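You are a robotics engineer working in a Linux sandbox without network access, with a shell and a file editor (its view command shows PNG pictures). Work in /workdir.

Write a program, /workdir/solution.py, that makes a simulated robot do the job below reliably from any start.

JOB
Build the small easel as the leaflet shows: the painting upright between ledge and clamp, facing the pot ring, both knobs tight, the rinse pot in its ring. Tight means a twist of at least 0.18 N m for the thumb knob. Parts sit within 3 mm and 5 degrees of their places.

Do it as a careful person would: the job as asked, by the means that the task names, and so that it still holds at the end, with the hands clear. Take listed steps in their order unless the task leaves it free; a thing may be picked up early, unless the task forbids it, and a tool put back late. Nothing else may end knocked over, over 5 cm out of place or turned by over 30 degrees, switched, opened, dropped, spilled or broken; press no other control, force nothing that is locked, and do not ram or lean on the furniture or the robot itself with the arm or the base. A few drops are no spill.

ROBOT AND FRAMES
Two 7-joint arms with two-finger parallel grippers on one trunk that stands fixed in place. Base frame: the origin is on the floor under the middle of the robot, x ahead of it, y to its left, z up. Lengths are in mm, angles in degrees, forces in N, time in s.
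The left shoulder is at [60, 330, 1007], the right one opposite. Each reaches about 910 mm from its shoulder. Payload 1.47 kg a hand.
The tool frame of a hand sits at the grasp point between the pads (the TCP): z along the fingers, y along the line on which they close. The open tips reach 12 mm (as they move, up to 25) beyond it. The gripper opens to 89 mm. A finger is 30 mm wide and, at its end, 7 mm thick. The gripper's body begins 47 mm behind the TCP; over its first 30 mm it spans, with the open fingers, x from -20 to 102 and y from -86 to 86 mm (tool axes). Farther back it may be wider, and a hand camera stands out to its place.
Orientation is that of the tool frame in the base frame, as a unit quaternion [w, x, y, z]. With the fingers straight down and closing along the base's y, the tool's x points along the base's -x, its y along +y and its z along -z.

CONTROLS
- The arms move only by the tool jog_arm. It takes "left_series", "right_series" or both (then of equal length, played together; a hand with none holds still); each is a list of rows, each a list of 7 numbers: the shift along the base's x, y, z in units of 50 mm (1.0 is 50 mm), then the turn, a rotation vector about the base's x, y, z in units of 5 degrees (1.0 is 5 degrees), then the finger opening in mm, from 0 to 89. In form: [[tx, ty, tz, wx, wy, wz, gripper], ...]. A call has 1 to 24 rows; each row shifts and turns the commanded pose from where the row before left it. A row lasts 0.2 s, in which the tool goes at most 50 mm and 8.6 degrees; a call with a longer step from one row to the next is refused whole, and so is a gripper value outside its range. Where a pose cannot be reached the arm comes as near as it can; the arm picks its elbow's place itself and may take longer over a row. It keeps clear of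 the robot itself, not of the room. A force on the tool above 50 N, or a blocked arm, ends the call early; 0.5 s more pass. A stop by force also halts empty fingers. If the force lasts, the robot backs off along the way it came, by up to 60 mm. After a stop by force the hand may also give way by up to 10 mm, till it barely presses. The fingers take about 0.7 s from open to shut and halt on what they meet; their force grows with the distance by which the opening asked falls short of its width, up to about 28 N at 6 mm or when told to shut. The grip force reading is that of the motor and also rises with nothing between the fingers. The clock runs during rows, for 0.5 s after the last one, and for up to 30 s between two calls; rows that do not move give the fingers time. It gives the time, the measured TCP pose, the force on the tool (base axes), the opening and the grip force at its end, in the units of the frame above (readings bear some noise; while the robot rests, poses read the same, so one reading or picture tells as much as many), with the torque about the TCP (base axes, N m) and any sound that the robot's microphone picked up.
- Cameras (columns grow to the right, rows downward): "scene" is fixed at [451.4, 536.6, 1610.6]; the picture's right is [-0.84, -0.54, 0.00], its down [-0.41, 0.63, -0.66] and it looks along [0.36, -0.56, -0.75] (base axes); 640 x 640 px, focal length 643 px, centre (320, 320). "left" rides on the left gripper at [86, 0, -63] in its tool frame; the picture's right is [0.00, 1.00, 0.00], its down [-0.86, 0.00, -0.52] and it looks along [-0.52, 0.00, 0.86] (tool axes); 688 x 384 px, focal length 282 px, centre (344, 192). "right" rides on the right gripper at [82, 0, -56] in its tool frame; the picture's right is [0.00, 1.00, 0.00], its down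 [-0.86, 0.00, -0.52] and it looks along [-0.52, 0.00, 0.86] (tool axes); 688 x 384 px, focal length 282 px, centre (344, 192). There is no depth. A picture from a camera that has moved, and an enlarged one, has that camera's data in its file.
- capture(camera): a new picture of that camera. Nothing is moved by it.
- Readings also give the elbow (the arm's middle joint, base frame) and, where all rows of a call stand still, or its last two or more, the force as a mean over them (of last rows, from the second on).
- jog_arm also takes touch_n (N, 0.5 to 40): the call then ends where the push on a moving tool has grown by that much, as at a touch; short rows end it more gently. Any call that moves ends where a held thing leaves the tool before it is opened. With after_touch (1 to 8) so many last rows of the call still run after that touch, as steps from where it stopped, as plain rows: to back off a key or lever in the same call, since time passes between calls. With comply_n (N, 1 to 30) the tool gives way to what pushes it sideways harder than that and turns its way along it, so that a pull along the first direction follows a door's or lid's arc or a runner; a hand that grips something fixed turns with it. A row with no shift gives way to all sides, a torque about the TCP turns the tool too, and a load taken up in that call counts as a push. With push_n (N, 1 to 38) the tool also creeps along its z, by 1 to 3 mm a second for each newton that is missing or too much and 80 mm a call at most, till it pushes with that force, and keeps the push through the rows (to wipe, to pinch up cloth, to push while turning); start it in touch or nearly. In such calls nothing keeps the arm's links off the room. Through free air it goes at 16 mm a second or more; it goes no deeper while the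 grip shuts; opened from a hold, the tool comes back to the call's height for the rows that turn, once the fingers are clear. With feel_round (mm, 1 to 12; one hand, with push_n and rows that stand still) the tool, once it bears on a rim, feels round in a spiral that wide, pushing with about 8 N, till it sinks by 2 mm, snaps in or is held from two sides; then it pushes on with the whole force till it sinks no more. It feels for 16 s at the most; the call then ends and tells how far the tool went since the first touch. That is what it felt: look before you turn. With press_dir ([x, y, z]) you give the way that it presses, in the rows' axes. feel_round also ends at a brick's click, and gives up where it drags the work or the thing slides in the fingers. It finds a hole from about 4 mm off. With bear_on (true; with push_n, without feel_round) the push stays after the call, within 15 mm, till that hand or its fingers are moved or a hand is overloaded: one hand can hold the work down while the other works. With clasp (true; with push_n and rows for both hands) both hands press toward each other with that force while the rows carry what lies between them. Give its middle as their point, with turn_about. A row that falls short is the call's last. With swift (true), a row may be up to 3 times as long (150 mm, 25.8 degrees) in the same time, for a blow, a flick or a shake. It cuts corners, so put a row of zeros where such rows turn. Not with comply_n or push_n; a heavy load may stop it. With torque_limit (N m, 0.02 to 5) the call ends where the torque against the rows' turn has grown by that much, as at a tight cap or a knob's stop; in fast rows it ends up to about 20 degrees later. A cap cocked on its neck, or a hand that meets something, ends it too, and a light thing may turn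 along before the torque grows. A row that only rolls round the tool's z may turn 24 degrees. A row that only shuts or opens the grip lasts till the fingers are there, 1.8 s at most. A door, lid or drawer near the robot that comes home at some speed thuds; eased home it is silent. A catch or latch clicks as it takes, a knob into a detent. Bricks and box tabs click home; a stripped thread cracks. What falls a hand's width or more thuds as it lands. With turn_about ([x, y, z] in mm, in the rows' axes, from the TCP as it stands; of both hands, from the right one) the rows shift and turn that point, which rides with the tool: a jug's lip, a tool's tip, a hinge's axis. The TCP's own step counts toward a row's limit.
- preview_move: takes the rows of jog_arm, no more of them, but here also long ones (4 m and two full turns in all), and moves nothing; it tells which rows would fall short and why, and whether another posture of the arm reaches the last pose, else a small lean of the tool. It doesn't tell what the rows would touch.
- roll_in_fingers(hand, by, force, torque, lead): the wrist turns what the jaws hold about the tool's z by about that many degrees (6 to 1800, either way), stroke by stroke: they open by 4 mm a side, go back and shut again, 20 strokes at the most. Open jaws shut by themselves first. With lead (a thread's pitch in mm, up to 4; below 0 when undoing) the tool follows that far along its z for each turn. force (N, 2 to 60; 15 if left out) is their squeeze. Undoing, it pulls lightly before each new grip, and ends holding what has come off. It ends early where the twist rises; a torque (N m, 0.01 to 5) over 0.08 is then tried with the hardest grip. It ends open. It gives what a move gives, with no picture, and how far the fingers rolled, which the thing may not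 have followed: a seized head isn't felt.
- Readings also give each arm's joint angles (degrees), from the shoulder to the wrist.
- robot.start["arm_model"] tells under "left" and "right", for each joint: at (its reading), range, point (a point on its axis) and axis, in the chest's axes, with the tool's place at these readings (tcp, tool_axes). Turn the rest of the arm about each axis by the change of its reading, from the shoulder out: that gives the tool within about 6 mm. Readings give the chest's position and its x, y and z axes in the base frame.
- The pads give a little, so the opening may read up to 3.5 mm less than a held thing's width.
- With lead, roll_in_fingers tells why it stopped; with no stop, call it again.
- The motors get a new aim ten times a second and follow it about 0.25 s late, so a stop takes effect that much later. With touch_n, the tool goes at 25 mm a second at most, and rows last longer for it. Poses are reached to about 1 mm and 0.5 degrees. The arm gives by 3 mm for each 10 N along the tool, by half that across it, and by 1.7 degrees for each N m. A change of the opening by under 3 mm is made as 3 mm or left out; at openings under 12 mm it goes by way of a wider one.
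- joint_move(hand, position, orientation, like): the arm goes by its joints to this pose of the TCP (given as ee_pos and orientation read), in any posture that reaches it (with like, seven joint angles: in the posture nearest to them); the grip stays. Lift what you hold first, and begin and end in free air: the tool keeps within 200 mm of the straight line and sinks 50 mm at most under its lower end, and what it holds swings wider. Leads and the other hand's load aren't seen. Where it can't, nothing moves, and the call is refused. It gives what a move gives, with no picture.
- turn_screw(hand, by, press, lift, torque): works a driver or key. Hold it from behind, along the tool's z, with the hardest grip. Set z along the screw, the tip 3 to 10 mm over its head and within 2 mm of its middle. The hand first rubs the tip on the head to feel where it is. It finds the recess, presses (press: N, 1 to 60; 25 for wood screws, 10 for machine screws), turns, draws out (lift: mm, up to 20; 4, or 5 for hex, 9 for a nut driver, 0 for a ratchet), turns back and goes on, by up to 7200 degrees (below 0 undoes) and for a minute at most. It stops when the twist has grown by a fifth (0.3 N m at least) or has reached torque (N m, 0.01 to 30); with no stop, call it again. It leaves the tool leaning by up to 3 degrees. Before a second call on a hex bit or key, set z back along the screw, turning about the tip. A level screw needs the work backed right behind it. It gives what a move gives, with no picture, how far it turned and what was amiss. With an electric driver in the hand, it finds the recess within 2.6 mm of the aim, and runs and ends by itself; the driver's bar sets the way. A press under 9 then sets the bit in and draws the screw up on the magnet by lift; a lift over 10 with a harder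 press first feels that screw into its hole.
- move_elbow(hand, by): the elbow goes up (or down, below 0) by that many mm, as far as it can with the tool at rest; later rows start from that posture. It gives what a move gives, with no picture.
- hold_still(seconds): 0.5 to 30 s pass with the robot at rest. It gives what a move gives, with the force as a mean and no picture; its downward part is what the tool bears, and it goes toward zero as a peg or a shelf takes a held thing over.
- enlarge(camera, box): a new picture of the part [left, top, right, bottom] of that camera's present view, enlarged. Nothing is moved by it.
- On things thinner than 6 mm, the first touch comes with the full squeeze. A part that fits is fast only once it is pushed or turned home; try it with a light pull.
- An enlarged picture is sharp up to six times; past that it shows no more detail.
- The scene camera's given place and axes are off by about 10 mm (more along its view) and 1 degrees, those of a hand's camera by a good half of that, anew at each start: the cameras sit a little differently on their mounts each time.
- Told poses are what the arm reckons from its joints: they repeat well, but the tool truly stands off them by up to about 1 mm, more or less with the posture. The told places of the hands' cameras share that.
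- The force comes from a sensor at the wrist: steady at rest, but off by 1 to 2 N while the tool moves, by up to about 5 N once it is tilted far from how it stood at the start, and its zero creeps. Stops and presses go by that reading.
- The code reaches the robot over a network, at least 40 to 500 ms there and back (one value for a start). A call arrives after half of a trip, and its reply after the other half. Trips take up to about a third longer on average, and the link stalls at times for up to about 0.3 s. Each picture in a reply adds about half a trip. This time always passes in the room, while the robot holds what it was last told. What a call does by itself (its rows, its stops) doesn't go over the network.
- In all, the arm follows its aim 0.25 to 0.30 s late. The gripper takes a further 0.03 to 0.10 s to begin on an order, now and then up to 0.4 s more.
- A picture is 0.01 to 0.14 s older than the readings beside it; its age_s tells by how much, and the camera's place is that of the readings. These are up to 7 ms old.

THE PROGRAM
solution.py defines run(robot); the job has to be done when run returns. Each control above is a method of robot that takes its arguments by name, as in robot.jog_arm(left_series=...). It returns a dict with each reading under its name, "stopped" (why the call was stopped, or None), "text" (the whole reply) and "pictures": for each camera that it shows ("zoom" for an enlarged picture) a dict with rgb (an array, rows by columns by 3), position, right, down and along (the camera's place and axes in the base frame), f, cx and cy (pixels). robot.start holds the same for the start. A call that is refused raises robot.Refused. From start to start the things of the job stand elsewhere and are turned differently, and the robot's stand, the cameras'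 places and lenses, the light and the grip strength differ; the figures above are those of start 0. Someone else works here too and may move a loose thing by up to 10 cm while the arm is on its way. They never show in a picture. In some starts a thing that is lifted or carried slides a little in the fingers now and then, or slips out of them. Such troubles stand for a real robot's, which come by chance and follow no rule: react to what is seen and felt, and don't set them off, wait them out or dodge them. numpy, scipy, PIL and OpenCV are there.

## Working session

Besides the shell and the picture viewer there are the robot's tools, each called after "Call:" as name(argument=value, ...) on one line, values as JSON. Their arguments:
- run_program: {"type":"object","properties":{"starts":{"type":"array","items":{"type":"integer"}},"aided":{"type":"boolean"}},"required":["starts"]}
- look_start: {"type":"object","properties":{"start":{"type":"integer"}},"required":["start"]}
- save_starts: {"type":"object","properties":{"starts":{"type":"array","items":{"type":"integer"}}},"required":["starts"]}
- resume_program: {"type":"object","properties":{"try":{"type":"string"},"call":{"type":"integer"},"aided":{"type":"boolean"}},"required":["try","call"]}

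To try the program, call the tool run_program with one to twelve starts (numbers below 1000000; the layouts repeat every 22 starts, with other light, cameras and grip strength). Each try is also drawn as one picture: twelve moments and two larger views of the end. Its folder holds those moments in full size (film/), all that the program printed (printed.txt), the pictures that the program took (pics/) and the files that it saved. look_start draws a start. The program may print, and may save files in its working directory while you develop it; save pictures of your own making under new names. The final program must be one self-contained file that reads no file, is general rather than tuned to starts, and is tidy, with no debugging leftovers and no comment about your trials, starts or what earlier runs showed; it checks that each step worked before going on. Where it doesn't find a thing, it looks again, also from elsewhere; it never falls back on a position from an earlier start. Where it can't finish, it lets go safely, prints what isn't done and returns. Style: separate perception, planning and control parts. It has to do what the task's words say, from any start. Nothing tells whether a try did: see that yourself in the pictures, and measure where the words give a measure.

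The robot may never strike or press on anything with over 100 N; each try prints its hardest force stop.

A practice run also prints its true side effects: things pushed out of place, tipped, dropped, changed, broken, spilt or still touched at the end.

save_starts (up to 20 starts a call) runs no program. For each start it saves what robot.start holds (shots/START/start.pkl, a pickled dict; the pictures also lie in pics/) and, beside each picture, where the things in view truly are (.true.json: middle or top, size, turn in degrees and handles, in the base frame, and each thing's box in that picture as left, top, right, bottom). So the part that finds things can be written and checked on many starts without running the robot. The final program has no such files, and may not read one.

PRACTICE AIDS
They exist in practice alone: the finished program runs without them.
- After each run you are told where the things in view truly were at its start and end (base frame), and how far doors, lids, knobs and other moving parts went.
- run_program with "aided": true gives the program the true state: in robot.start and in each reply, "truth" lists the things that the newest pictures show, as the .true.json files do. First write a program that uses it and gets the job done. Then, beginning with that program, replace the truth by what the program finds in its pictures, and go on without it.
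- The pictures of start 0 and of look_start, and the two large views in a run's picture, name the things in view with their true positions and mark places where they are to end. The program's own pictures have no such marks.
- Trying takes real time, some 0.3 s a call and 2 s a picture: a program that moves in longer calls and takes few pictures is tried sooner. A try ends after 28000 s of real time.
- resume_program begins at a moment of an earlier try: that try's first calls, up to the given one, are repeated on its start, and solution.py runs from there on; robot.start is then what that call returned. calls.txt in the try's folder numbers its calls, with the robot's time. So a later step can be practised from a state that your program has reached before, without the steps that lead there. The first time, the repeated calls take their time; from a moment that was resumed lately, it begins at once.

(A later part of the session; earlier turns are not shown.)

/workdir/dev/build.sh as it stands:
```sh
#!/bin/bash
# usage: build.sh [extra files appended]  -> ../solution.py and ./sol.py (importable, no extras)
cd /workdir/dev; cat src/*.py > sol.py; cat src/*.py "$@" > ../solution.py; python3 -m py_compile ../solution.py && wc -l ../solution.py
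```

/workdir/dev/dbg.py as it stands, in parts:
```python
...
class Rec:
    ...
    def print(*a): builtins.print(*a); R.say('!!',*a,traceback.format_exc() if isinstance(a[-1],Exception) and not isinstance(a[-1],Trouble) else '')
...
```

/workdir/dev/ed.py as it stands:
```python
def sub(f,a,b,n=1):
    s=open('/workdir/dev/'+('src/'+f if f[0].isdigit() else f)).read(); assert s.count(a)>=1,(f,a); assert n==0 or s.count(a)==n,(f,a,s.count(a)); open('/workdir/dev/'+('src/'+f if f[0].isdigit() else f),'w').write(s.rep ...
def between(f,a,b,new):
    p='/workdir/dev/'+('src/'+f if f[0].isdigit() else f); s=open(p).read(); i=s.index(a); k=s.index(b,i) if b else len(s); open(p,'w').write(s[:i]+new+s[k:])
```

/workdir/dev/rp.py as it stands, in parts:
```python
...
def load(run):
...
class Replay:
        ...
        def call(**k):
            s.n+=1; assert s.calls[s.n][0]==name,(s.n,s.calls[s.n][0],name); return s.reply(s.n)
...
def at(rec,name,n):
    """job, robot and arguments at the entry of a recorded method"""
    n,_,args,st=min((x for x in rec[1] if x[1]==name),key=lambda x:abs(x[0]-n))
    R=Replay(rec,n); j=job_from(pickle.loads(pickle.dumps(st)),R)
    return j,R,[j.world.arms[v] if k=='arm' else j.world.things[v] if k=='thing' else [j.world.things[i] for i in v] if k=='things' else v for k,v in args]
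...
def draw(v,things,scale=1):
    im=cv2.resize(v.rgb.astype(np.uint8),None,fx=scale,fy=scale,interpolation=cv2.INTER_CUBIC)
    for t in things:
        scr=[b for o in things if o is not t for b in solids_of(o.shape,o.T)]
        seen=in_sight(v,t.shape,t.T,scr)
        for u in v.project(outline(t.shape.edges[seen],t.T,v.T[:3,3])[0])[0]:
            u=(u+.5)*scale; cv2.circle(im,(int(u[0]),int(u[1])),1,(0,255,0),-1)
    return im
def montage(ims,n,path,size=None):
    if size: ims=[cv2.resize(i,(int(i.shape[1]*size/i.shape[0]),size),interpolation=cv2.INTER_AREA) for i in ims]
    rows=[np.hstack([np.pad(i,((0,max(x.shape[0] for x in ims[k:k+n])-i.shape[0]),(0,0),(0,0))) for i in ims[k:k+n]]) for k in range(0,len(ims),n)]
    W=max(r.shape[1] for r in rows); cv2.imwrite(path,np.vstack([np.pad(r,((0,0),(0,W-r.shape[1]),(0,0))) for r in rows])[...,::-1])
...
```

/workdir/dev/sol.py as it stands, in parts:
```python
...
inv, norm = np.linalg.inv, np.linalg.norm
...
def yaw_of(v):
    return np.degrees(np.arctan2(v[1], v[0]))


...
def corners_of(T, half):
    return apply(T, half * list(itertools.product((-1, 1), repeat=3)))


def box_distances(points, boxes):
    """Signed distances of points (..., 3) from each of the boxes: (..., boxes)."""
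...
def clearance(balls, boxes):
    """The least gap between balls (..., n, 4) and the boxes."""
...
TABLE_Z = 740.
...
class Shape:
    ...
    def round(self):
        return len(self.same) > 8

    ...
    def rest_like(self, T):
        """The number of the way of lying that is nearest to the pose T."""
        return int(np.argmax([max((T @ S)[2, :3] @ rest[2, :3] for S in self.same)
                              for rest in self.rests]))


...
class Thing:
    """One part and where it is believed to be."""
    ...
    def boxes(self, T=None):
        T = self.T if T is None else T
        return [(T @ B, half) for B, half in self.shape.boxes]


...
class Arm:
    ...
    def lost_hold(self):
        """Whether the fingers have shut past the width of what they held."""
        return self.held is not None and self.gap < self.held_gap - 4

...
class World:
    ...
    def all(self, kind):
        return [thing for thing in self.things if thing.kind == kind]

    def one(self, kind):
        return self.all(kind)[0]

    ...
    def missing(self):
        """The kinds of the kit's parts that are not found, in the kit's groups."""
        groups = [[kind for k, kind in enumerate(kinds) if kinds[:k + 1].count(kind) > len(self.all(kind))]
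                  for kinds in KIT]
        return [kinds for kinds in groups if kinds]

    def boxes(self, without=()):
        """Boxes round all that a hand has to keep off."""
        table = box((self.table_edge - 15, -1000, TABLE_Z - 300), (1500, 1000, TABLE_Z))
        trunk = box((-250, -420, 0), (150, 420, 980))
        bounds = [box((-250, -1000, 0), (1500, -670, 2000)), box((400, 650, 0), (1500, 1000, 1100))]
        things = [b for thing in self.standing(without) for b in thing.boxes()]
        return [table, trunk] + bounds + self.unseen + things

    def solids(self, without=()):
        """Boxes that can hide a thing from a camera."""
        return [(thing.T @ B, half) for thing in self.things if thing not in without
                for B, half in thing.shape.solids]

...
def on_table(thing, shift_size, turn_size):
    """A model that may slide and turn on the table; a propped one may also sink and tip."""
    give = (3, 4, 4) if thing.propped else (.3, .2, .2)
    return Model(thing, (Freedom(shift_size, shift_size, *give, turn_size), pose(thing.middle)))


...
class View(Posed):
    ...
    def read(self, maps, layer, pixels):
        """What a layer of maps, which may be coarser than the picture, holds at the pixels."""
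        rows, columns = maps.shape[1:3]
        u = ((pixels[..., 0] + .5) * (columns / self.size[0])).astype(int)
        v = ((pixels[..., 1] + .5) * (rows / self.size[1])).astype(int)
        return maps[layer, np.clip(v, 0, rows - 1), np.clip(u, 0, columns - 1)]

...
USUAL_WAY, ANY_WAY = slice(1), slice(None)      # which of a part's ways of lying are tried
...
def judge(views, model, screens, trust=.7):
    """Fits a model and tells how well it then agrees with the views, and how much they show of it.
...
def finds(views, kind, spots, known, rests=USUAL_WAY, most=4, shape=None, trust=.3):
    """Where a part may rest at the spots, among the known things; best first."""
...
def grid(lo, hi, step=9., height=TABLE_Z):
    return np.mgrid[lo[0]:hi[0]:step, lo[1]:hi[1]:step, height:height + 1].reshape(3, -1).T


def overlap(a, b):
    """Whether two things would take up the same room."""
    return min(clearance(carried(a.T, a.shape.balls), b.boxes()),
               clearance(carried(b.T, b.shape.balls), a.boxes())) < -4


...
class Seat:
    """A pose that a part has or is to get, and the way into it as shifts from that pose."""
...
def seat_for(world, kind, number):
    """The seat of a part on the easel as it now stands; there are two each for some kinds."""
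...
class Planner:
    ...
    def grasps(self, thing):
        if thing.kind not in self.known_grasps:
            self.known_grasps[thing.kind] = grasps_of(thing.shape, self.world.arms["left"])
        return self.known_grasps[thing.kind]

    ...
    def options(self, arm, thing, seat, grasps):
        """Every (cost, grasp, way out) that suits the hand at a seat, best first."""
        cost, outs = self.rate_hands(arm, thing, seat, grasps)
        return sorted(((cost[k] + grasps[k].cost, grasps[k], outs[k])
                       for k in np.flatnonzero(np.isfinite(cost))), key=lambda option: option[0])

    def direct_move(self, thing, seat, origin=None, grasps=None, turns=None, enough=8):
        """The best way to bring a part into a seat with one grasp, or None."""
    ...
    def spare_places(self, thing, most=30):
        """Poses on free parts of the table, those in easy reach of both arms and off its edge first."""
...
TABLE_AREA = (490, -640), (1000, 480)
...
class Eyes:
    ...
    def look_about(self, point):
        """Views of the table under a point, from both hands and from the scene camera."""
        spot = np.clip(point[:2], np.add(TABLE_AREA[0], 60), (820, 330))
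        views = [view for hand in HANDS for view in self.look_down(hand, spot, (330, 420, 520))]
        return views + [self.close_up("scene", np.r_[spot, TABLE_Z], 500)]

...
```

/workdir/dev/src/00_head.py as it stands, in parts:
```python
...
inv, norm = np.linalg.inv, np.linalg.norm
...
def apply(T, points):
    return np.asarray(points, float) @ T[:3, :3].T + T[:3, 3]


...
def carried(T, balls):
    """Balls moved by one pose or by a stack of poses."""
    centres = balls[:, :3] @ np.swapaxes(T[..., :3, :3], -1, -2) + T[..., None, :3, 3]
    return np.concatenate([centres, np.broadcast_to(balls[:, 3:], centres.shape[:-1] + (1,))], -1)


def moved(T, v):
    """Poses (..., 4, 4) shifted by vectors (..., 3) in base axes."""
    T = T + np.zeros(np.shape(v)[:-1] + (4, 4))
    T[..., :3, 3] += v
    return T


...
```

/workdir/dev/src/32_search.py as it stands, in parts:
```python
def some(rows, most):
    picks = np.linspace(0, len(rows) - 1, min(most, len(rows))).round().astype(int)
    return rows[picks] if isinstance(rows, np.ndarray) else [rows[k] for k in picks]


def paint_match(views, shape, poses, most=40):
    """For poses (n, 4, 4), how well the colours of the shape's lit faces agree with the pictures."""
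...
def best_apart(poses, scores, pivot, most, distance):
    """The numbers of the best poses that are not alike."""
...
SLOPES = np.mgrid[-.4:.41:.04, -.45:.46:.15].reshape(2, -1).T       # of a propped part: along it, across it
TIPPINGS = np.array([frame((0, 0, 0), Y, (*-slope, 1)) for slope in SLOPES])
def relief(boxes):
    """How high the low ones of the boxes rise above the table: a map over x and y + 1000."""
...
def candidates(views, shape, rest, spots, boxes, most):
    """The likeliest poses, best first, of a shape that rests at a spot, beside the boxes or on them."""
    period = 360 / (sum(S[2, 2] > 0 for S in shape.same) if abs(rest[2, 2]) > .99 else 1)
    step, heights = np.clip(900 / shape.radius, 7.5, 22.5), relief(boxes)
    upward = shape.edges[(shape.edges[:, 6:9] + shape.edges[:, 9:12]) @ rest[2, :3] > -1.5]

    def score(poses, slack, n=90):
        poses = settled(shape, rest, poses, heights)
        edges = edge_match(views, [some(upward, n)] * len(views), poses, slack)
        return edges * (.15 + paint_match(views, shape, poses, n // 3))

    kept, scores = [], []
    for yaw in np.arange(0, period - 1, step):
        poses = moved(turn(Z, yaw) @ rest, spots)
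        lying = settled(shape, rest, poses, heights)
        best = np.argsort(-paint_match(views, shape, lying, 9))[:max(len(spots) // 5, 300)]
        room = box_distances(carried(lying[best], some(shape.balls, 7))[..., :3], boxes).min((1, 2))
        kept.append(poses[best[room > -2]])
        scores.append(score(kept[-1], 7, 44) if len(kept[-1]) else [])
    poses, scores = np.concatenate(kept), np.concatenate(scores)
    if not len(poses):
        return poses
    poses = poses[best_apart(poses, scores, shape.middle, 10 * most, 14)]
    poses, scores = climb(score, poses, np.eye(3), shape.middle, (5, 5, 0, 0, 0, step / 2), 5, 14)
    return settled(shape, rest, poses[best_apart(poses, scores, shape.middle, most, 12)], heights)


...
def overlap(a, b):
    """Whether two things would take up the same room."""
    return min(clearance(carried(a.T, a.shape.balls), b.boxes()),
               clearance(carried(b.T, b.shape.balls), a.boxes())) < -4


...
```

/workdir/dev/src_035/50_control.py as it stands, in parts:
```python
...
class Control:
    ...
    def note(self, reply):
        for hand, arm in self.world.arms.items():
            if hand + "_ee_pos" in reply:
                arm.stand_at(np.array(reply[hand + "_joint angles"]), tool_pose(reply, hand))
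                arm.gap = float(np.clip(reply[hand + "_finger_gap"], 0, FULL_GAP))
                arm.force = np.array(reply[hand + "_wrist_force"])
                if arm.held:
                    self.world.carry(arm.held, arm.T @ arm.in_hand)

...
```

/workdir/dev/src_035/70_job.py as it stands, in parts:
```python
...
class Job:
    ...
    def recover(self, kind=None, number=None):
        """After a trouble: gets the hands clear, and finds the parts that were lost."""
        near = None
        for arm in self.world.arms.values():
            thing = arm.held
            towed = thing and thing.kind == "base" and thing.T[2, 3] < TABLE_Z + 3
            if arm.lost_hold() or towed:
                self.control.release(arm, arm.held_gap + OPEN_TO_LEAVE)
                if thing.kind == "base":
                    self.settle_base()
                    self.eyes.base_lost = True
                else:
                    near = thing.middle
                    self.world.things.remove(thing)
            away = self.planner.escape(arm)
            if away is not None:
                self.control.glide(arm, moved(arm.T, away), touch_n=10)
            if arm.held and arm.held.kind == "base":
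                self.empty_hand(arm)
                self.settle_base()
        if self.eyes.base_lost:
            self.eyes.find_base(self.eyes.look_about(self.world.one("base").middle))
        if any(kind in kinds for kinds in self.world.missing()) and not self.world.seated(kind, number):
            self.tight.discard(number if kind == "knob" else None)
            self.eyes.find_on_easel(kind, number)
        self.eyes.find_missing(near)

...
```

```bash
cd /workdir/dev; export OMP_NUM_THREADS=1 OPENBLAS_NUM_THREADS=1; cat > t60.py <<'EOF'
from rp import *
for run in ('038_start95','038_start105'):
    rec=load(run); j,R,a=at(rec,'mount',9999); W,P=j.world,j.planner
    c=W.one('clamp'); print(run,c.middle,c.T[:3,:3].round(2).tolist())
    for arm in W.arms.values():
        o=P.options(arm,c,Seat(c.T),P.grasps(c)); print(arm.name,len(o),[ (round(x[0],1),x[1].width,(c.T@x[1].T)[:3,2].round(2).tolist()) for x in o[:4]])
    seat=seat_for(W,'clamp',0)
    t=time.process_time()
    for T in P.spare_places(c):
        f=P.direct_move(c,Seat(T),enough=3); s=P.direct_move(c,seat,Seat(T),enough=3)
        print('  ',T[:3,3],c.shape.rest_like(T),'%.0f'%yaw_of(T[:,0]),f and round(f.cost,1),s and round(s.cost,1))
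    print(time.process_time()-t)
EOF
python3 t60.py
```

```text
038_start95 [ 624.2 -188.2  762.7] [[0.92, -0.38, -0.08], [-0.36, -0.91, 0.18], [-0.14, -0.14, -0.98]]
left 43 [(np.float64(1.1), 51, [0.39, -0.02, -0.92]), (np.float64(1.2), 51, [0.5, -0.08, -0.86]), (np.float64(1.3), 51, [0.5, -0.08, -0.86]), (np.float64(1.3), 51, [0.39, -0.02, -0.92])]
right 190 [(np.float64(0.9), 51, [0.04, 0.13, -0.99]), (np.float64(0.9), 51, [0.04, 0.13, -0.99]), (np.float64(0.9), 51, [0.04, 0.13, -0.99]), (np.float64(1.0), 51, [0.16, 0.08, -0.98])]
   [612.8 227.4 740. ] 0 -7 None 1.2
   [590.8 232.6 760. ] 1 -9 3.8 None
   [717.6 104.9 740. ] 0 -49 None 1.4
   [644.6 179.2 760. ] 1 -84 None None
   [764.7  18.6 740. ] 0 101 None None
   [608.1 249.2 757.8] 3 -157 None None
   [631.3 212.6 740. ] 0 174 None 1.5
   [649.4 193.  760. ] 1 -20 None None
   [727.4 114.1 740. ] 0 142 None 1.9
   [599.9 273.8 772.7] 2 -128 None None
   [666.  195.5 740. ] 0 127 None 1.3
   [778.3  67.8 757.8] 3 141 None None
   [708.7 153.3 740. ] 0 153 None 1.5
   [734.8 146.9 740. ] 0 -22 None 1.4
   [ 655.4 -246.6  740. ] 0 -153 None 1.8
   [642.2 238.2 757.8] 3 -80 None None
   [606.2 275.4 740. ] 0 128 None 1.3
   [ 670.2 -210.2  757.8] 3 -170 None None
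   [ 585.5 -296.4  740. ] 0 61 None 1.4
   [594.2 290.3 772.7] 2 -167 None None
   [704.7 178.3 740. ] 0 103 None 1.3
   [801.4  56.7 772.7] 2 -110 None None
   [578.6 276.5 740. ] 0 -118 None 1.7
   [730.5 150.1 772.7] 2 171 None None
   [ 634.9 -273.1  740. ] 0 -23 None 1.3
   [625.  272.8 757.8] 3 -44 None None
   [759.2 141.8 740. ] 0 -76 None 1.9
   [ 618.2 -307.8  772.7] 2 -142 None None
   [785.   82.7 740. ] 0 69 None None
   [ 587.9 -310.9  772.7] 2 24 None None
6.674875652999999
038_start105 [ 679.1 -210.5  773. ] [[1.0, -0.08, 0.04], [-0.03, 0.14, 0.99], [-0.08, -0.99, 0.14]]
left 0 []
right 0 []
   [598.9 162.7 740. ] 0 -69 None 1.4
   [636.1 113.8 740. ] 0 -146 None 1.9
   [566.2 164.7 740. ] 0 51 None 1.2
   [668.2 109.3 757.8] 3 -158 None None
   [577.3 185.2 740. ] 0 -46 None 1.3
   [689.5  90.3 772.7] 2 166 None None
   [585.  222.4 740. ] 0 71 None 1.2
   [602.7 196.4 757.8] 3 -69 None None
   [693.9 112.8 740. ] 0 -165 None 1.7
   [642.  200.2 772.7] 2 -89 None None
   [717.6 104.9 740. ] 0 -49 None 1.4
   [578.  228.  772.7] 2 -37 None None
   [764.7  18.6 740. ] 0 101 None None
   [567.5 248.9 772.7] 2 27 None None
   [544.6 220.5 740. ] 0 86 None 1.2
   [736.6 125.9 760. ] 1 142 None None
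   [767.3  54.2 740. ] 0 141 None 5.3
   [581.  255.7 757.8] 3 64 None None
   [779.3  78.4 740. ] 0 -102 None None
   [ 647.5 -231.1  757.8] 3 -153 None None
   [539.4 219.2 740. ] 0 -96 None 1.6
   [801.4  56.7 772.7] 2 -110 None None
   [765.8 104.1 740. ] 0 56 None None
   [ 618.2 -307.8  772.7] 2 -142 None None
   [ 588.9 -313.2  740. ] 0 24 None 1.2
   [583.  315.7 757.8] 3 -64 None None
   [778.7 116.6 740. ] 0 -117 None None
   [579.  302.4 760. ] 1 109 None None
   [756.8 154.3 740. ] 0 -140 None 3.3
   [792.9 110.  772.7] 2 -5 None None
4.685188579
```

```bash
cd /workdir/dev; export OMP_NUM_THREADS=1 OPENBLAS_NUM_THREADS=1; cp -r src src_038; cat > t61.py <<'EOF'
# replays the near search after each drop of a run, against the truth noted in the log
from rp import *
import re
for run in sys.argv[1:]:
    rec=load(run); lines=open(f'/workdir/runs/{run}/log.txt').read().split('\n')
    for n,name,args,st in rec[1]:
        if name!='find_missing' or not args or args[0][1] is None: continue
        j,R,a=at(rec,name,n); W,e=j.world,j.eyes; near=a[0]
        if not W.missing(): continue
        k=next(i for i,l in enumerate(lines) if l.startswith('== find_missing') and ' call %d '%n in l); truth=next(l for l in lines[k:] if l.startswith('#> truth'))
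        def move(*a):
            m=R.n
            while rec[0][R.n+1][0]=='joint_move': j.control.call('joint_move')
            return rec[0][R.n+1][0]=='capture' and rec[0][R.n+1][1]['camera']==a[0]
        e.move_to_see=move
        try: vs=e.look_about(near)
        except AssertionError as x: print(run,n,'differs',x); continue
        spots=grid(np.maximum(near[:2]-200,TABLE_AREA[0]),np.maximum(near[:2],TABLE_AREA[0])+200); t=time.process_time()
        kind=W.missing()[0][0]; fs=finds(vs,kind,spots,W.things,ANY_WAY); t=time.process_time()-t
        tr=[(np.array(eval(c)),int(x)) for c,x in re.findall(r'(\[.*?\]) tilt (\d+)',truth)]
        tr=[x for x in tr if all(norm(x[0]-o.middle)>8 for o in W.all(kind))]
        print(run,n,kind,len(vs),'cpu %.1f'%t,tr,' | '.join('w%.2f q%.2f s%.2f d%.0f t%.0f'%(*f[:3],min([norm(f.thing.middle-c) for c,_ in tr] or [999]),np.degrees(np.arccos(f.thing.T[2,2]))) for f in fs[:3]),flush=True)
        if len(sys.argv)==2: montage([draw(v,[fs[0].thing]) for v in vs],3,'/tmp/a%d.png'%n,384)
EOF
./build.sh; (python3 t61.py 038_start95 038_start97 038_start99 038_start101 > /tmp/r1.txt 2>&1 &); python3 t61.py 038_start103 038_start105 038_start108 038_start110 > /tmp/r2.txt 2>&1; cat /tmp/r1.txt /tmp/r2.txt
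```

```text
2747 ../solution.py
038_start95 69 mast 3 cpu 2.6 [(array([ 656., -222.,  748.]), 90)] w0.05 q0.37 s1.85 d383 t90 | w-0.04 q0.32 s1.76 d375 t91 | w-0.18 q0.22 s1.57 d374 t90
038_start95 105 mast 3 cpu 2.7 [(array([ 648., -190.,  748.]), 90)] w-0.16 q0.21 s1.68 d159 t90 | w-0.18 q0.19 s1.63 d168 t90 | w-0.20 q0.18 s1.70 d156 t90
038_start95 333 clamp 3 cpu 5.7 [(array([ 624., -187.,  764.]), 168)] w0.32 q0.70 s0.88 d2 t169 | w0.18 q0.61 s0.66 d5 t10 | w0.16 q0.54 s0.83 d3 t169
038_start97 70 mast 3 cpu 2.7 [(array([644.,  81., 748.]), 90)] w1.23 q0.88 s2.11 d1 t90 | w0.93 q0.74 s2.13 d22 t90 | w0.66 q0.60 s2.23 d2 t90
038_start97 248 clamp 3 cpu 5.2 [(array([ 650., -265.,  758.]), 20)] w0.03 q0.37 s0.89 d17 t161 | w0.03 q0.38 s0.70 d20 t7 | w-0.00 q0.30 s0.62 d9 t0
038_start99 68 mast 3 cpu 2.5 [(array([ 669., -229.,  748.]), 90)] w0.02 q0.35 s1.56 d381 t90
038_start99 105 mast 3 cpu 2.6 [(array([ 681., -223.,  748.]), 90)] w0.77 q0.69 s1.96 d1 t90 | w0.26 q0.44 s1.91 d22 t90 | w0.12 q0.36 s1.91 d10 t90
038_start99 284 clamp 3 cpu 5.2 [(array([ 632., -257.,  750.]), 0)] w0.82 q0.96 s1.26 d0 t0 | w0.48 q0.68 s1.26 d0 t0 | w0.41 q0.63 s1.22 d17 t0
038_start101 70 mast 3 cpu 2.5 [(array([660.,  57., 748.]), 90)] w0.84 q0.72 s1.98 d2 t90 | w0.62 q0.60 s2.04 d21 t90 | w0.36 q0.49 s1.89 d62 t90
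038_start101 125 mast 3 cpu 2.7 [(array([711.,  -4., 761.]), 97)] w0.29 q0.52 s1.58 d0 t97
038_start101 293 clamp 3 cpu 5.6 [(array([ 632., -267.,  750.]), 0)] w0.68 q0.97 s1.03 d1 t0 | w0.45 q0.74 s1.03 d1 t0 | w0.38 q0.66 s1.04 d18 t0
038_start103 67 mast 3 cpu 2.6 [(array([ 700., -211.,  748.]), 90)] w-0.00 q0.34 s1.18 d294 t90 | w-0.12 q0.23 s1.07 d428 t86 | w-0.19 q0.20 s2.01 d308 t90
038_start103 111 mast 3 cpu 2.6 [(array([ 710., -219.,  748.]), 90)] w0.92 q0.79 s1.87 d1 t90 | w0.53 q0.56 s2.04 d2 t90 | w0.31 q0.47 s1.88 d32 t90
038_start103 320 clamp 3 cpu 5.5 [(array([ 624., -211.,  758.]), 20)] w0.14 q0.44 s1.35 d3 t163 | w0.08 q0.39 s0.98 d13 t0 | w0.05 q0.36 s0.97 d12 t0
038_start105 99 mast 3 cpu 2.6 [(array([ 639., -249.,  748.]), 90)] w0.55 q0.57 s2.01 d1 t90 | w0.33 q0.46 s2.04 d23 t90 | w0.16 q0.38 s2.01 d1 t90
038_start105 127 mast 3 cpu 2.3 [(array([ 619., -236.,  748.]), 90)] w0.88 q0.85 s1.61 d1 t90 | w0.71 q0.84 s1.32 d22 t90 | w0.47 q0.62 s1.45 d1 t90
038_start105 273 clamp 3 cpu 5.7 [(array([ 679., -208.,  776.]), 78)] w0.28 q0.61 s1.05 d4 t82 | w0.28 q0.61 s1.04 d2 t79 | w0.23 q0.50 s1.39 d5 t93
038_start108 113 mast 3 cpu 2.5 [(array([647.,  65., 748.]), 90)] w0.62 q0.63 s1.86 d1 t90 | w0.34 q0.49 s1.81 d40 t90 | w0.32 q0.48 s1.77 d15 t90
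038_start108 141 mast 3 cpu 2.5 [(array([655.,  63., 748.]), 90)] w1.18 q0.93 s1.89 d1 t90 | w0.83 q0.77 s1.77 d22 t90 | w0.62 q0.62 s1.92 d7 t90
038_start110 64 mast 3 cpu 2.2 [(array([ 664., -264.,  748.]), 90)] w0.78 q0.75 s1.72 d0 t90 | w0.38 q0.54 s1.63 d11 t90 | w0.30 q0.49 s1.59 d34 t90
038_start110 92 mast 3 cpu 2.5 [(array([ 684., -208.,  748.]), 90)] w0.20 q0.69 s0.56 d297 t90 | w0.14 q0.64 s0.47 d298 t90 | w-0.00 q0.34 s0.76 d299 t90
038_start110 128 mast 3 cpu 2.5 [(array([ 681., -176.,  748.]), 90)] w0.27 q0.51 s1.59 d265 t91
038_start110 211 mast 3 cpu 2.3 [(array([ 593., -174.,  780.]), 107)] w0.50 q0.67 s1.52 d22 t73 | w0.49 q0.69 s1.40 d4 t106 | w0.21 q0.48 s1.49 d42 t109
038_start110 381 clamp 3 cpu 5.6 [(array([ 652., -241.,  758.]), 20)] w0.16 q0.44 s1.55 d10 t160 | w0.13 q0.42 s1.08 d9 t0 | w0.12 q0.40 s1.14 d11 t0
```

```bash
cd /workdir/dev; export OMP_NUM_THREADS=1 OPENBLAS_NUM_THREADS=1; cat > /tmp/e.py <<'EOF'
from ed import *
between('src/32_search.py','def settled(','def candidates(','''def underside(shape, rest):
    """Points all over the lower faces of a resting shape."""
    points = np.vstack([
        apply(rest @ T, half * list(itertools.product(*(np.linspace(-1, 1, int(h / 10) + 2) for h in half))))
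        for T, half in shape.boxes])
    return some(points[points[:, 2] < 8], 60)


def settled(points, rest, poses, heights):
    """Flat poses (n, 4, 4), raised and tipped so that the part lies as low as it can on a relief.

    The points are those of its underside. With one corner raised, it tips across rather than along.
    """
    x, y, z = np.moveaxis(carried(poses @ inv(rest), np.c_[points, points[:, :1]]), -1, 0)[:3]
    sunk = heights[x.astype(int), y.astype(int) + 1000] + TABLE_Z - z
    up, poses = (sunk > 2).any(1), poses.copy()
    rises = (np.float32(sunk[up, None]) - np.float32(SLOPES @ points[:, :2].T)).max(-1)
    best = (rises + np.abs(SLOPES) @ (15, 1)).argmin(1)
    poses[up] = moved(poses[up] @ inv(rest) @ TIPPINGS[best] @ rest,
                      np.outer(rises[np.arange(len(best)), best], Z))
    return poses


''')
EOF
cat ed.py; sed -n 30,166p src/00_head.py
```

```text
def sub(f,a,b,n=1):
    s=open('/workdir/dev/'+('src/'+f if f[0].isdigit() else f)).read(); assert s.count(a)>=1,(f,a); assert n==0 or s.count(a)==n,(f,a,s.count(a)); open('/workdir/dev/'+('src/'+f if f[0].isdigit() else f),'w').write(s.replace(a,b))
def between(f,a,b,new):
    p='/workdir/dev/'+('src/'+f if f[0].isdigit() else f); s=open(p).read(); i=s.index(a); k=s.index(b,i) if b else len(s); open(p,'w').write(s[:i]+new+s[k:])

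def pose(p=(0, 0, 0), R=np.eye(3)):
    T = np.eye(4)
    T[:3, :3], T[:3, 3] = R, p
    return T


def shift(x=0., y=0., z=0.):
    return pose((x, y, z))


def twist(v):
    """Pose from a shift and a rotation vector."""
    return pose(v[:3], Rotation.from_rotvec(np.radians(v[3:6])).as_matrix())


def turn(axis, angle):
    return twist(np.r_[0, 0, 0, unit(axis) * angle])


def apply(T, points):
    return np.asarray(points, float) @ T[:3, :3].T + T[:3, 3]


def frame(p, y, z):
    """Pose at p with the given z axis and its y axis as near to y as can be."""
    z = unit(z)
    x = unit(np.cross(y, z))
    return pose(p, np.array([x, np.cross(z, x), z]).T)


def step_between(A, B):
    """Shift and rotation vector, in base axes, that lead from pose A to pose B."""
    spin = Rotation.from_matrix(B[:3, :3] @ A[:3, :3].T).as_rotvec()
    return np.r_[B[:3, 3] - A[:3, 3], np.degrees(spin)]


def apart(A, B):
    """Distance and angle between two poses."""
    d = step_between(A, B)
    return norm(d[:3]), norm(d[3:])


def blend(A, B, t):
    d = step_between(A, B) * t
    return pose(A[:3, 3] + d[:3], twist(d)[:3, :3] @ A[:3, :3])


def heading(angle):
    return np.array([np.cos(np.radians(angle)), np.sin(np.radians(angle)), 0.])


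def yaw_of(v):
    return np.degrees(np.arctan2(v[1], v[0]))


def box(lo, hi, T=np.eye(4)):
    """A box as its middle pose and half sizes."""
    lo, hi = np.asarray(lo, float), np.asarray(hi, float)
    return T @ pose((lo + hi) / 2), np.abs(hi - lo) / 2


def corners_of(T, half):
    return apply(T, half * list(itertools.product((-1, 1), repeat=3)))


def box_distances(points, boxes):
    """Signed distances of points (..., 3) from each of the boxes: (..., boxes)."""
    R = np.concatenate([T[:3, :3] for T, _ in boxes], axis=1)
    offset = np.concatenate([T[:3, 3] @ T[:3, :3] for T, _ in boxes])
    d = np.abs(points @ R - offset) - np.concatenate([half for _, half in boxes])
    a, b, c = d[..., 0::3], d[..., 1::3], d[..., 2::3]
    outside = np.sqrt(np.maximum(a, 0) ** 2 + np.maximum(b, 0) ** 2 + np.maximum(c, 0) ** 2)
    return outside + np.minimum(np.maximum(np.maximum(a, b), c), 0)


def hidden(points, eye, boxes, balls=()):
    """Which of the points (n, 3) have a box or a ball between themselves and the eye."""
    rays = eye - points
    covered = np.zeros(len(points), bool)
    if len(boxes):
        R = np.concatenate([T[:3, :3] for T, _ in boxes], axis=1)
        start = points @ R - np.concatenate([T[:3, 3] @ T[:3, :3] for T, _ in boxes])
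        half, pace = np.concatenate([half for _, half in boxes]) - .4, rays @ R + 1e-9
        ends = np.array([(-half - start) / pace, (half - start) / pace])
        ends = ends.reshape(2, len(points), len(boxes), 3)
        enters, leaves = ends.min(0).max(-1), ends.max(0).min(-1)
        covered |= (np.maximum(enters, 0) < np.minimum(leaves, 1)).any(1)
    if len(balls):
        to_ball, away = balls[:, :3] - eye, -unit(rays)
        along = away @ to_ball.T
        covered |= (((to_ball ** 2).sum(1) - along ** 2 < balls[:, 3] ** 2) & (along > 0)
                    & (along < norm(rays, axis=1)[:, None])).any(1)
    return covered


def fill_with_balls(boxes, largest=14.):
    """Balls (x, y, z, radius) that roughly fill the boxes."""
    balls = []
    for T, half in boxes:
        r = np.clip(half.min(), 4., largest)
        spans = [np.linspace(-max(h - r, 0), max(h - r, 0), int(np.ceil(max(h - r, 0) / r)) + 1)
                 for h in half]
        centres = apply(T, list(itertools.product(*spans)))
        balls.append(np.c_[centres, np.full(len(centres), r)])
    return np.concatenate(balls)


def carried(T, balls):
    """Balls moved by one pose or by a stack of poses."""
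    centres = balls[:, :3] @ np.swapaxes(T[..., :3, :3], -1, -2) + T[..., None, :3, 3]
    return np.concatenate([centres, np.broadcast_to(balls[:, 3:], centres.shape[:-1] + (1,))], -1)


def moved(T, v):
    """Poses (..., 4, 4) shifted by vectors (..., 3) in base axes."""
    T = T + np.zeros(np.shape(v)[:-1] + (4, 4))
    T[..., :3, 3] += v
    return T


def clearance(balls, boxes):
    """The least gap between balls (..., n, 4) and the boxes."""
    centres = balls[..., :3].reshape(-1, 3)
    lo, hi = centres.min(0, initial=1e4), centres.max(0, initial=-1e4)
    near = [(T, half) for T, half in boxes
            if norm(np.clip(T[:3, 3], lo, hi) - T[:3, 3]) < norm(half) + 150] or boxes[:1]
    return (box_distances(balls[..., :3], near).min(-1) - balls[..., 3]).min(-1)


def gap_between(balls, others):
    """The least gap between balls (..., n, 4) and other balls (m, 4)."""
    a, b = balls[..., :3], others[:, :3]
    square = (a * a).sum(-1)[..., None] - 2 * a @ b.T + (b * b).sum(-1)
    return (np.sqrt(np.maximum(square, 0)) - balls[..., 3:] - others[:, 3]).min((-1, -2))
```

```bash
cd /workdir/dev; export OMP_NUM_THREADS=1 OPENBLAS_NUM_THREADS=1; cat > /tmp/e.py <<'EOF'
from ed import *
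between('32_search.py','def settled(','def candidates(','''def underside(shape, rest):
    """Points all over the lower faces of a resting shape."""
    spans = [[np.linspace(-h, h, int(h / 10) + 2) for h in half] for _, half in shape.boxes]
    points = np.vstack([apply(rest @ T, list(itertools.product(*span)))
                        for (T, _), span in zip(shape.boxes, spans)])
    return some(points[points[:, 2] < 8], 60)


def settled(points, places, heights):
    """Flat places (n, 4, 4), raised and tipped so that an underside lies as low as it can on a relief.

    A part with one corner raised is taken to tip across rather than along.
    """
    x, y, z = np.moveaxis(places[:, :3, :3] @ points.T + places[:, :3, 3:], 1, 0)
    sunk = heights[x.astype(int), y.astype(int) + 1000] + TABLE_Z - z
    up, places = (sunk > 2).any(1), places.copy()
    rises = (np.float32(sunk[up, None]) - np.float32(SLOPES @ points[:, :2].T)).max(-1)
    best = (rises + np.abs(SLOPES) @ (15, 1)).argmin(1)
    places[up] = moved(places[up] @ TIPPINGS[best], np.outer(rises[np.arange(len(best)), best], Z))
    return places


''')
sub('32_search.py','''    step, heights = np.clip(900 / shape.radius, 7.5, 22.5), relief(boxes)
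''','''    step, points, heights = np.clip(900 / shape.radius, 7.5, 22.5), underside(shape, rest), relief(boxes)
''')
sub('32_search.py','''    def score(poses, slack, n=90):
        poses = settled(shape, rest, poses, heights)
''','''    def lying(poses):
        return settled(points, poses @ inv(rest), heights) @ rest

    def score(poses, slack, n=90):
        poses = lying(poses)
''')
sub('32_search.py','''        lying = settled(shape, rest, poses, heights)
        best = np.argsort(-paint_match(views, shape, lying, 9))[:max(len(spots) // 5, 300)]
        room = box_distances(carried(lying[best], some(shape.balls, 7))[..., :3], boxes).min((1, 2))
        kept.append(poses[best[room > -2]])
''','''        poses = poses[np.argsort(-paint_match(views, shape, lying(poses), 9))[:max(len(spots) // 5, 300)]]
        room = box_distances(carried(lying(poses), some(shape.balls, 7))[..., :3], boxes).min((1, 2))
        kept.append(poses[room > -2])
''')
sub('32_search.py','''    return settled(shape, rest, poses[best_apart(poses, scores, shape.middle, most, 12)], heights)
''','''    return lying(poses[best_apart(poses, scores, shape.middle, most, 12)])
''')
sub('32_search.py','''    """Whether two things would take up the same room."""
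    return min(clearance(carried(a.T, a.shape.balls), b.boxes()),
               clearance(carried(b.T, b.shape.balls), a.boxes())) < -4
''','''    """Whether two things would take up the same room, or the first is just the other seen on itself."""
    return (min(clearance(carried(a.T, a.shape.balls), b.boxes()),
                clearance(carried(b.T, b.shape.balls), a.boxes())) < -4
            or a.kind == b.kind and a.propped and norm(a.middle - b.middle) < 30)
''')
sub('50_control.py','''                if arm.held:
                    self.world.carry''','''                if arm.held and not arm.lost_hold():
                    self.world.carry''')
sub('70_job.py','''                    near = thing.middle
''','''                    near = (thing.middle + apply(arm.T @ arm.in_hand, thing.shape.middle)) / 2
''')
EOF
PYTHONPATH=. python3 /tmp/e.py; ./build.sh; (python3 t61.py 038_start95 038_start97 038_start99 038_start101 > /tmp/r1.txt 2>&1 &); python3 t61.py 038_start103 038_start105 038_start108 038_start110 > /tmp/r2.txt 2>&1; cat /tmp/r1.txt /tmp/r2.txt; python3 t59.py
```

```text
2759 ../solution.py
038_start95 69 mast 3 cpu 3.2 [(array([ 656., -222.,  748.]), 90)] w-0.09 q0.29 s1.91 d370 t91 | w-0.13 q0.21 s1.36 d156 t90 | w-0.21 q0.22 s1.69 d378 t89
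038_start95 105 mast 3 cpu 3.2 [(array([ 648., -190.,  748.]), 90)] w-0.16 q0.21 s1.68 d159 t90 | w-0.20 q0.18 s1.70 d156 t90 | w-0.21 q0.17 s1.63 d167 t90
038_start95 333 clamp 3 cpu 6.8 [(array([ 624., -187.,  764.]), 168)] w0.13 q0.49 s0.87 d5 t168 | w0.07 q0.44 s0.68 d6 t5 | w0.06 q0.41 s0.84 d7 t169
038_start97 70 mast 3 cpu 3.2 [(array([644.,  81., 748.]), 90)] w1.23 q0.88 s2.11 d1 t90 | w0.93 q0.74 s2.13 d22 t90 | w0.66 q0.60 s2.23 d2 t90
038_start97 248 clamp 3 cpu 6.1 [(array([ 650., -265.,  758.]), 20)] w0.19 q0.64 s0.62 d1 t20 | w0.11 q0.52 s0.62 d1 t20 | w0.05 q0.41 s0.79 d2 t162
038_start99 68 mast 3 cpu 4.0 [(array([ 669., -229.,  748.]), 90)] w-0.11 q0.28 s1.66 d409 t97
038_start99 105 mast 3 cpu 3.3 [(array([ 681., -223.,  748.]), 90)] w0.78 q0.70 s1.96 d1 t90 | w0.26 q0.44 s1.91 d22 t90 | w0.12 q0.36 s1.91 d10 t90
038_start99 284 clamp 3 cpu 7.5 [(array([ 632., -257.,  750.]), 0)] w0.82 q0.96 s1.26 d0 t0 | w0.48 q0.68 s1.26 d0 t0 | w0.42 q0.65 s1.21 d17 t0
038_start101 70 mast 3 cpu 3.1 [(array([660.,  57., 748.]), 90)] w0.84 q0.72 s1.98 d2 t90 | w0.62 q0.60 s2.04 d21 t90 | w0.36 q0.49 s1.89 d62 t90
038_start101 125 mast 3 cpu 3.2 [(array([711.,  -4., 761.]), 97)] w0.32 q0.54 s1.59 d1 t97 | w-0.04 q0.26 s1.19 d322 t90
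038_start101 293 clamp 3 cpu 7.4 [(array([ 632., -267.,  750.]), 0)] w0.68 q0.97 s1.03 d1 t0 | w0.45 q0.73 s1.03 d1 t0 | w0.29 q0.58 s1.04 d17 t0
038_start103 67 mast 3 cpu 3.9 [(array([ 700., -211.,  748.]), 90)] 
038_start103 111 mast 3 cpu 3.8 [(array([ 710., -219.,  748.]), 90)] w0.92 q0.79 s1.87 d1 t90 | w0.53 q0.56 s2.04 d2 t90 | w0.31 q0.47 s1.88 d32 t90
038_start103 320 clamp 3 cpu 7.4 [(array([ 624., -211.,  758.]), 20)] w0.17 q0.47 s1.35 d4 t164 | w0.08 q0.38 s0.98 d13 t0 | w0.04 q0.37 s1.35 d3 t161
038_start105 99 mast 3 cpu 3.8 [(array([ 639., -249.,  748.]), 90)] w0.55 q0.57 s2.01 d1 t90 | w0.33 q0.46 s2.04 d23 t90 | w0.08 q0.34 s1.97 d24 t90
038_start105 127 mast 3 cpu 2.5 [(array([ 619., -236.,  748.]), 90)] w0.88 q0.85 s1.61 d1 t90 | w0.71 q0.84 s1.32 d22 t90 | w0.47 q0.62 s1.45 d1 t90
038_start105 273 clamp 3 cpu 6.8 [(array([ 679., -208.,  776.]), 78)] w0.56 q0.87 s1.07 d0 t79 | w0.35 q0.67 s1.04 d2 t78 | w0.29 q0.55 s1.36 d4 t104
038_start108 113 mast 3 cpu 3.8 [(array([647.,  65., 748.]), 90)] w0.61 q0.63 s1.86 d1 t90 | w0.43 q0.55 s1.75 d23 t90 | w0.33 q0.48 s1.82 d38 t90
038_start108 141 mast 3 cpu 3.7 [(array([655.,  63., 748.]), 90)] w1.18 q0.93 s1.89 d1 t90 | w0.83 q0.77 s1.77 d22 t90 | w0.62 q0.62 s1.92 d7 t90
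038_start110 64 mast 3 cpu 2.8 [(array([ 664., -264.,  748.]), 90)] w0.78 q0.75 s1.72 d0 t90 | w0.38 q0.54 s1.63 d11 t90 | w0.30 q0.49 s1.59 d34 t90
038_start110 92 mast 3 cpu 3.2 [(array([ 684., -208.,  748.]), 90)] w-0.00 q0.34 s0.76 d299 t90
038_start110 128 mast 3 cpu 3.2 [(array([ 681., -176.,  748.]), 90)] w0.12 q0.42 s1.52 d328 t90
038_start110 211 mast 3 cpu 2.7 [(array([ 593., -174.,  780.]), 107)] w0.50 q0.69 s1.41 d4 t106 | w0.29 q0.53 s1.52 d31 t75 | w0.11 q0.42 s1.49 d5 t77
038_start110 381 clamp 3 cpu 5.8 [(array([ 652., -241.,  758.]), 20)] w0.73 q0.94 s1.21 d2 t21 | w0.42 q0.69 s1.19 d2 t20 | w0.36 q0.57 s1.57 d4 t162
cpu 2.9
0.94 q0.83 s1.93 [747.3  47.2 758.4] [0.88, 0.47, -0.1] True
0.69 q0.68 s2.02 [728.   36.9 760.6] [-0.88, -0.47, 0.1] True
0.41 q0.55 s1.96 [747.7  47.4 758.2] [-0.88, -0.47, 0.09] True
0.38 q0.54 s1.94 [728.3  37.  760.3] [0.88, 0.47, -0.1] True
cpu 9.0
0.16 q0.41 s2.41 [747.5  48.  755.7] [0.88, 0.46, -0.07] True
0.09 q0.37 s2.61 [724.8  36.  757.6] [-0.88, -0.46, 0.08] True
0.05 q0.33 s1.88 [597.8 368.4 747.9] [-0.04, -1.0, -0.0] False
-0.12 q0.29 s2.55 [751.2  50.9 757.2] [-0.89, -0.45, 0.08] True
288
```

```bash
cd /workdir/dev; export OMP_NUM_THREADS=1 OPENBLAS_NUM_THREADS=1; cat >> t61.py <<'EOF'
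        if len(sys.argv)==2 and kind=='clamp':
            for f in finds(vs,kind,spots,W.things,USUAL_WAY): print('   usual','w%.2f q%.2f s%.2f'%f[:3],f.thing.middle,f.thing.T[:3,2].round(2).tolist())
            st2=[x for x in rec[1] if x[1]=='before_pick' and x[0]>n][0][3]; T=[T for k,T,p in st2['things'] if k=='clamp'][0]
            f=judge(vs,on_table(Thing('clamp',T),4,4),W.solids()); print('   true','w%.2f q%.2f s%.2f'%f[:3],f.thing.middle,f.thing.T[:3,2].round(2).tolist(),[overlap(f.thing,o) for o in W.things])
            print(apply(inv(W.one('base').T),corners_of(*f.thing.boxes()[0])))
            montage([draw(v,[fs[0].thing]) for v in vs]+[draw(v,[f.thing]) for v in vs],3,'/tmp/a.png',384)
EOF
python3 t61.py 038_start103
```

```text
038_start103 67 mast 3 cpu 4.1 [(array([ 700., -211.,  748.]), 90)] Traceback (most recent call last):
  File "/workdir/dev/t61.py", line 23, in <module>
    if len(sys.argv)==2: montage([draw(v,[fs[0].thing]) for v in vs],3,'/tmp/a%d.png'%n,384)
                                          ~~^^^
IndexError: list index out of range
```

View /tmp/a.png

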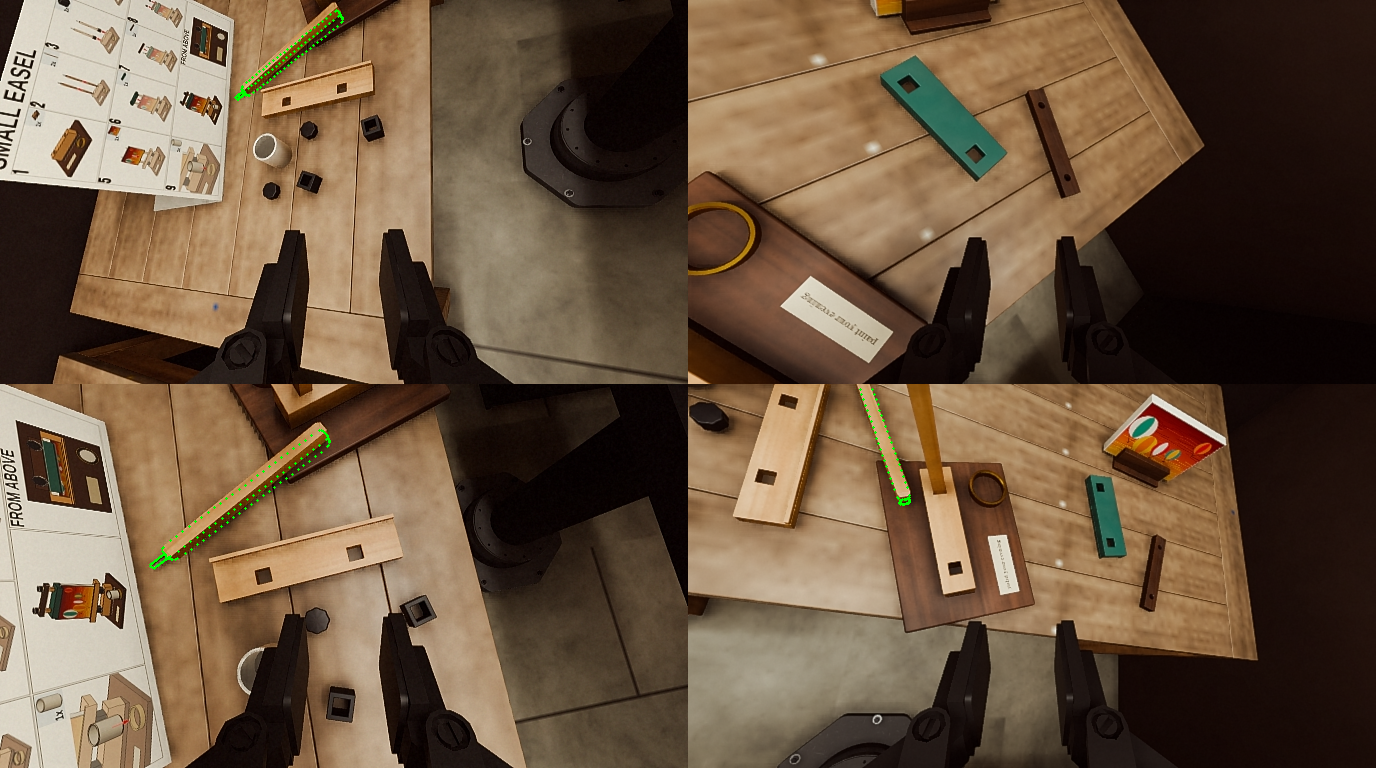

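```bash
cd /workdir/dev; export OMP_NUM_THREADS=1 OPENBLAS_NUM_THREADS=1; sed -i '/a%d.png/d' t61.py; python3 t61.py 038_start103
```

```text
038_start103 67 mast 3 cpu 3.2 [(array([ 700., -211.,  748.]), 90)] 
038_start103 111 mast 3 cpu 3.2 [(array([ 710., -219.,  748.]), 90)] w0.92 q0.79 s1.87 d1 t90 | w0.53 q0.56 s2.04 d2 t90 | w0.31 q0.47 s1.88 d32 t90
038_start103 320 clamp 3 cpu 6.4 [(array([ 624., -211.,  758.]), 20)] w0.17 q0.47 s1.35 d4 t164 | w0.08 q0.38 s0.98 d13 t0 | w0.04 q0.37 s1.35 d3 t161
   usual w0.08 q0.38 s0.98 [ 627.5 -220.2  750. ] [-0.0, 0.0, 1.0]
   usual w0.03 q0.37 s1.04 [ 622.3 -196.9  761.5] [0.09, -0.46, 0.88]
   true w0.54 q0.84 s0.99 [ 625.4 -210.9  755.2] [0.07, -0.34, 0.94] [np.True_, False, False, False, False, False, False, False, False, False, False, False, False]
[[-103.7 -127.6   -3.4]
 [-104.8 -134.5   15.4]
 [ -97.4  -80.7   14.2]
 [ -98.5  -87.5   33. ]
 [  54.8 -149.3   -2.1]
 [  53.7 -156.2   16.6]
 [  61.1 -102.4   15.5]
 [  60.  -109.2   34.2]]
```

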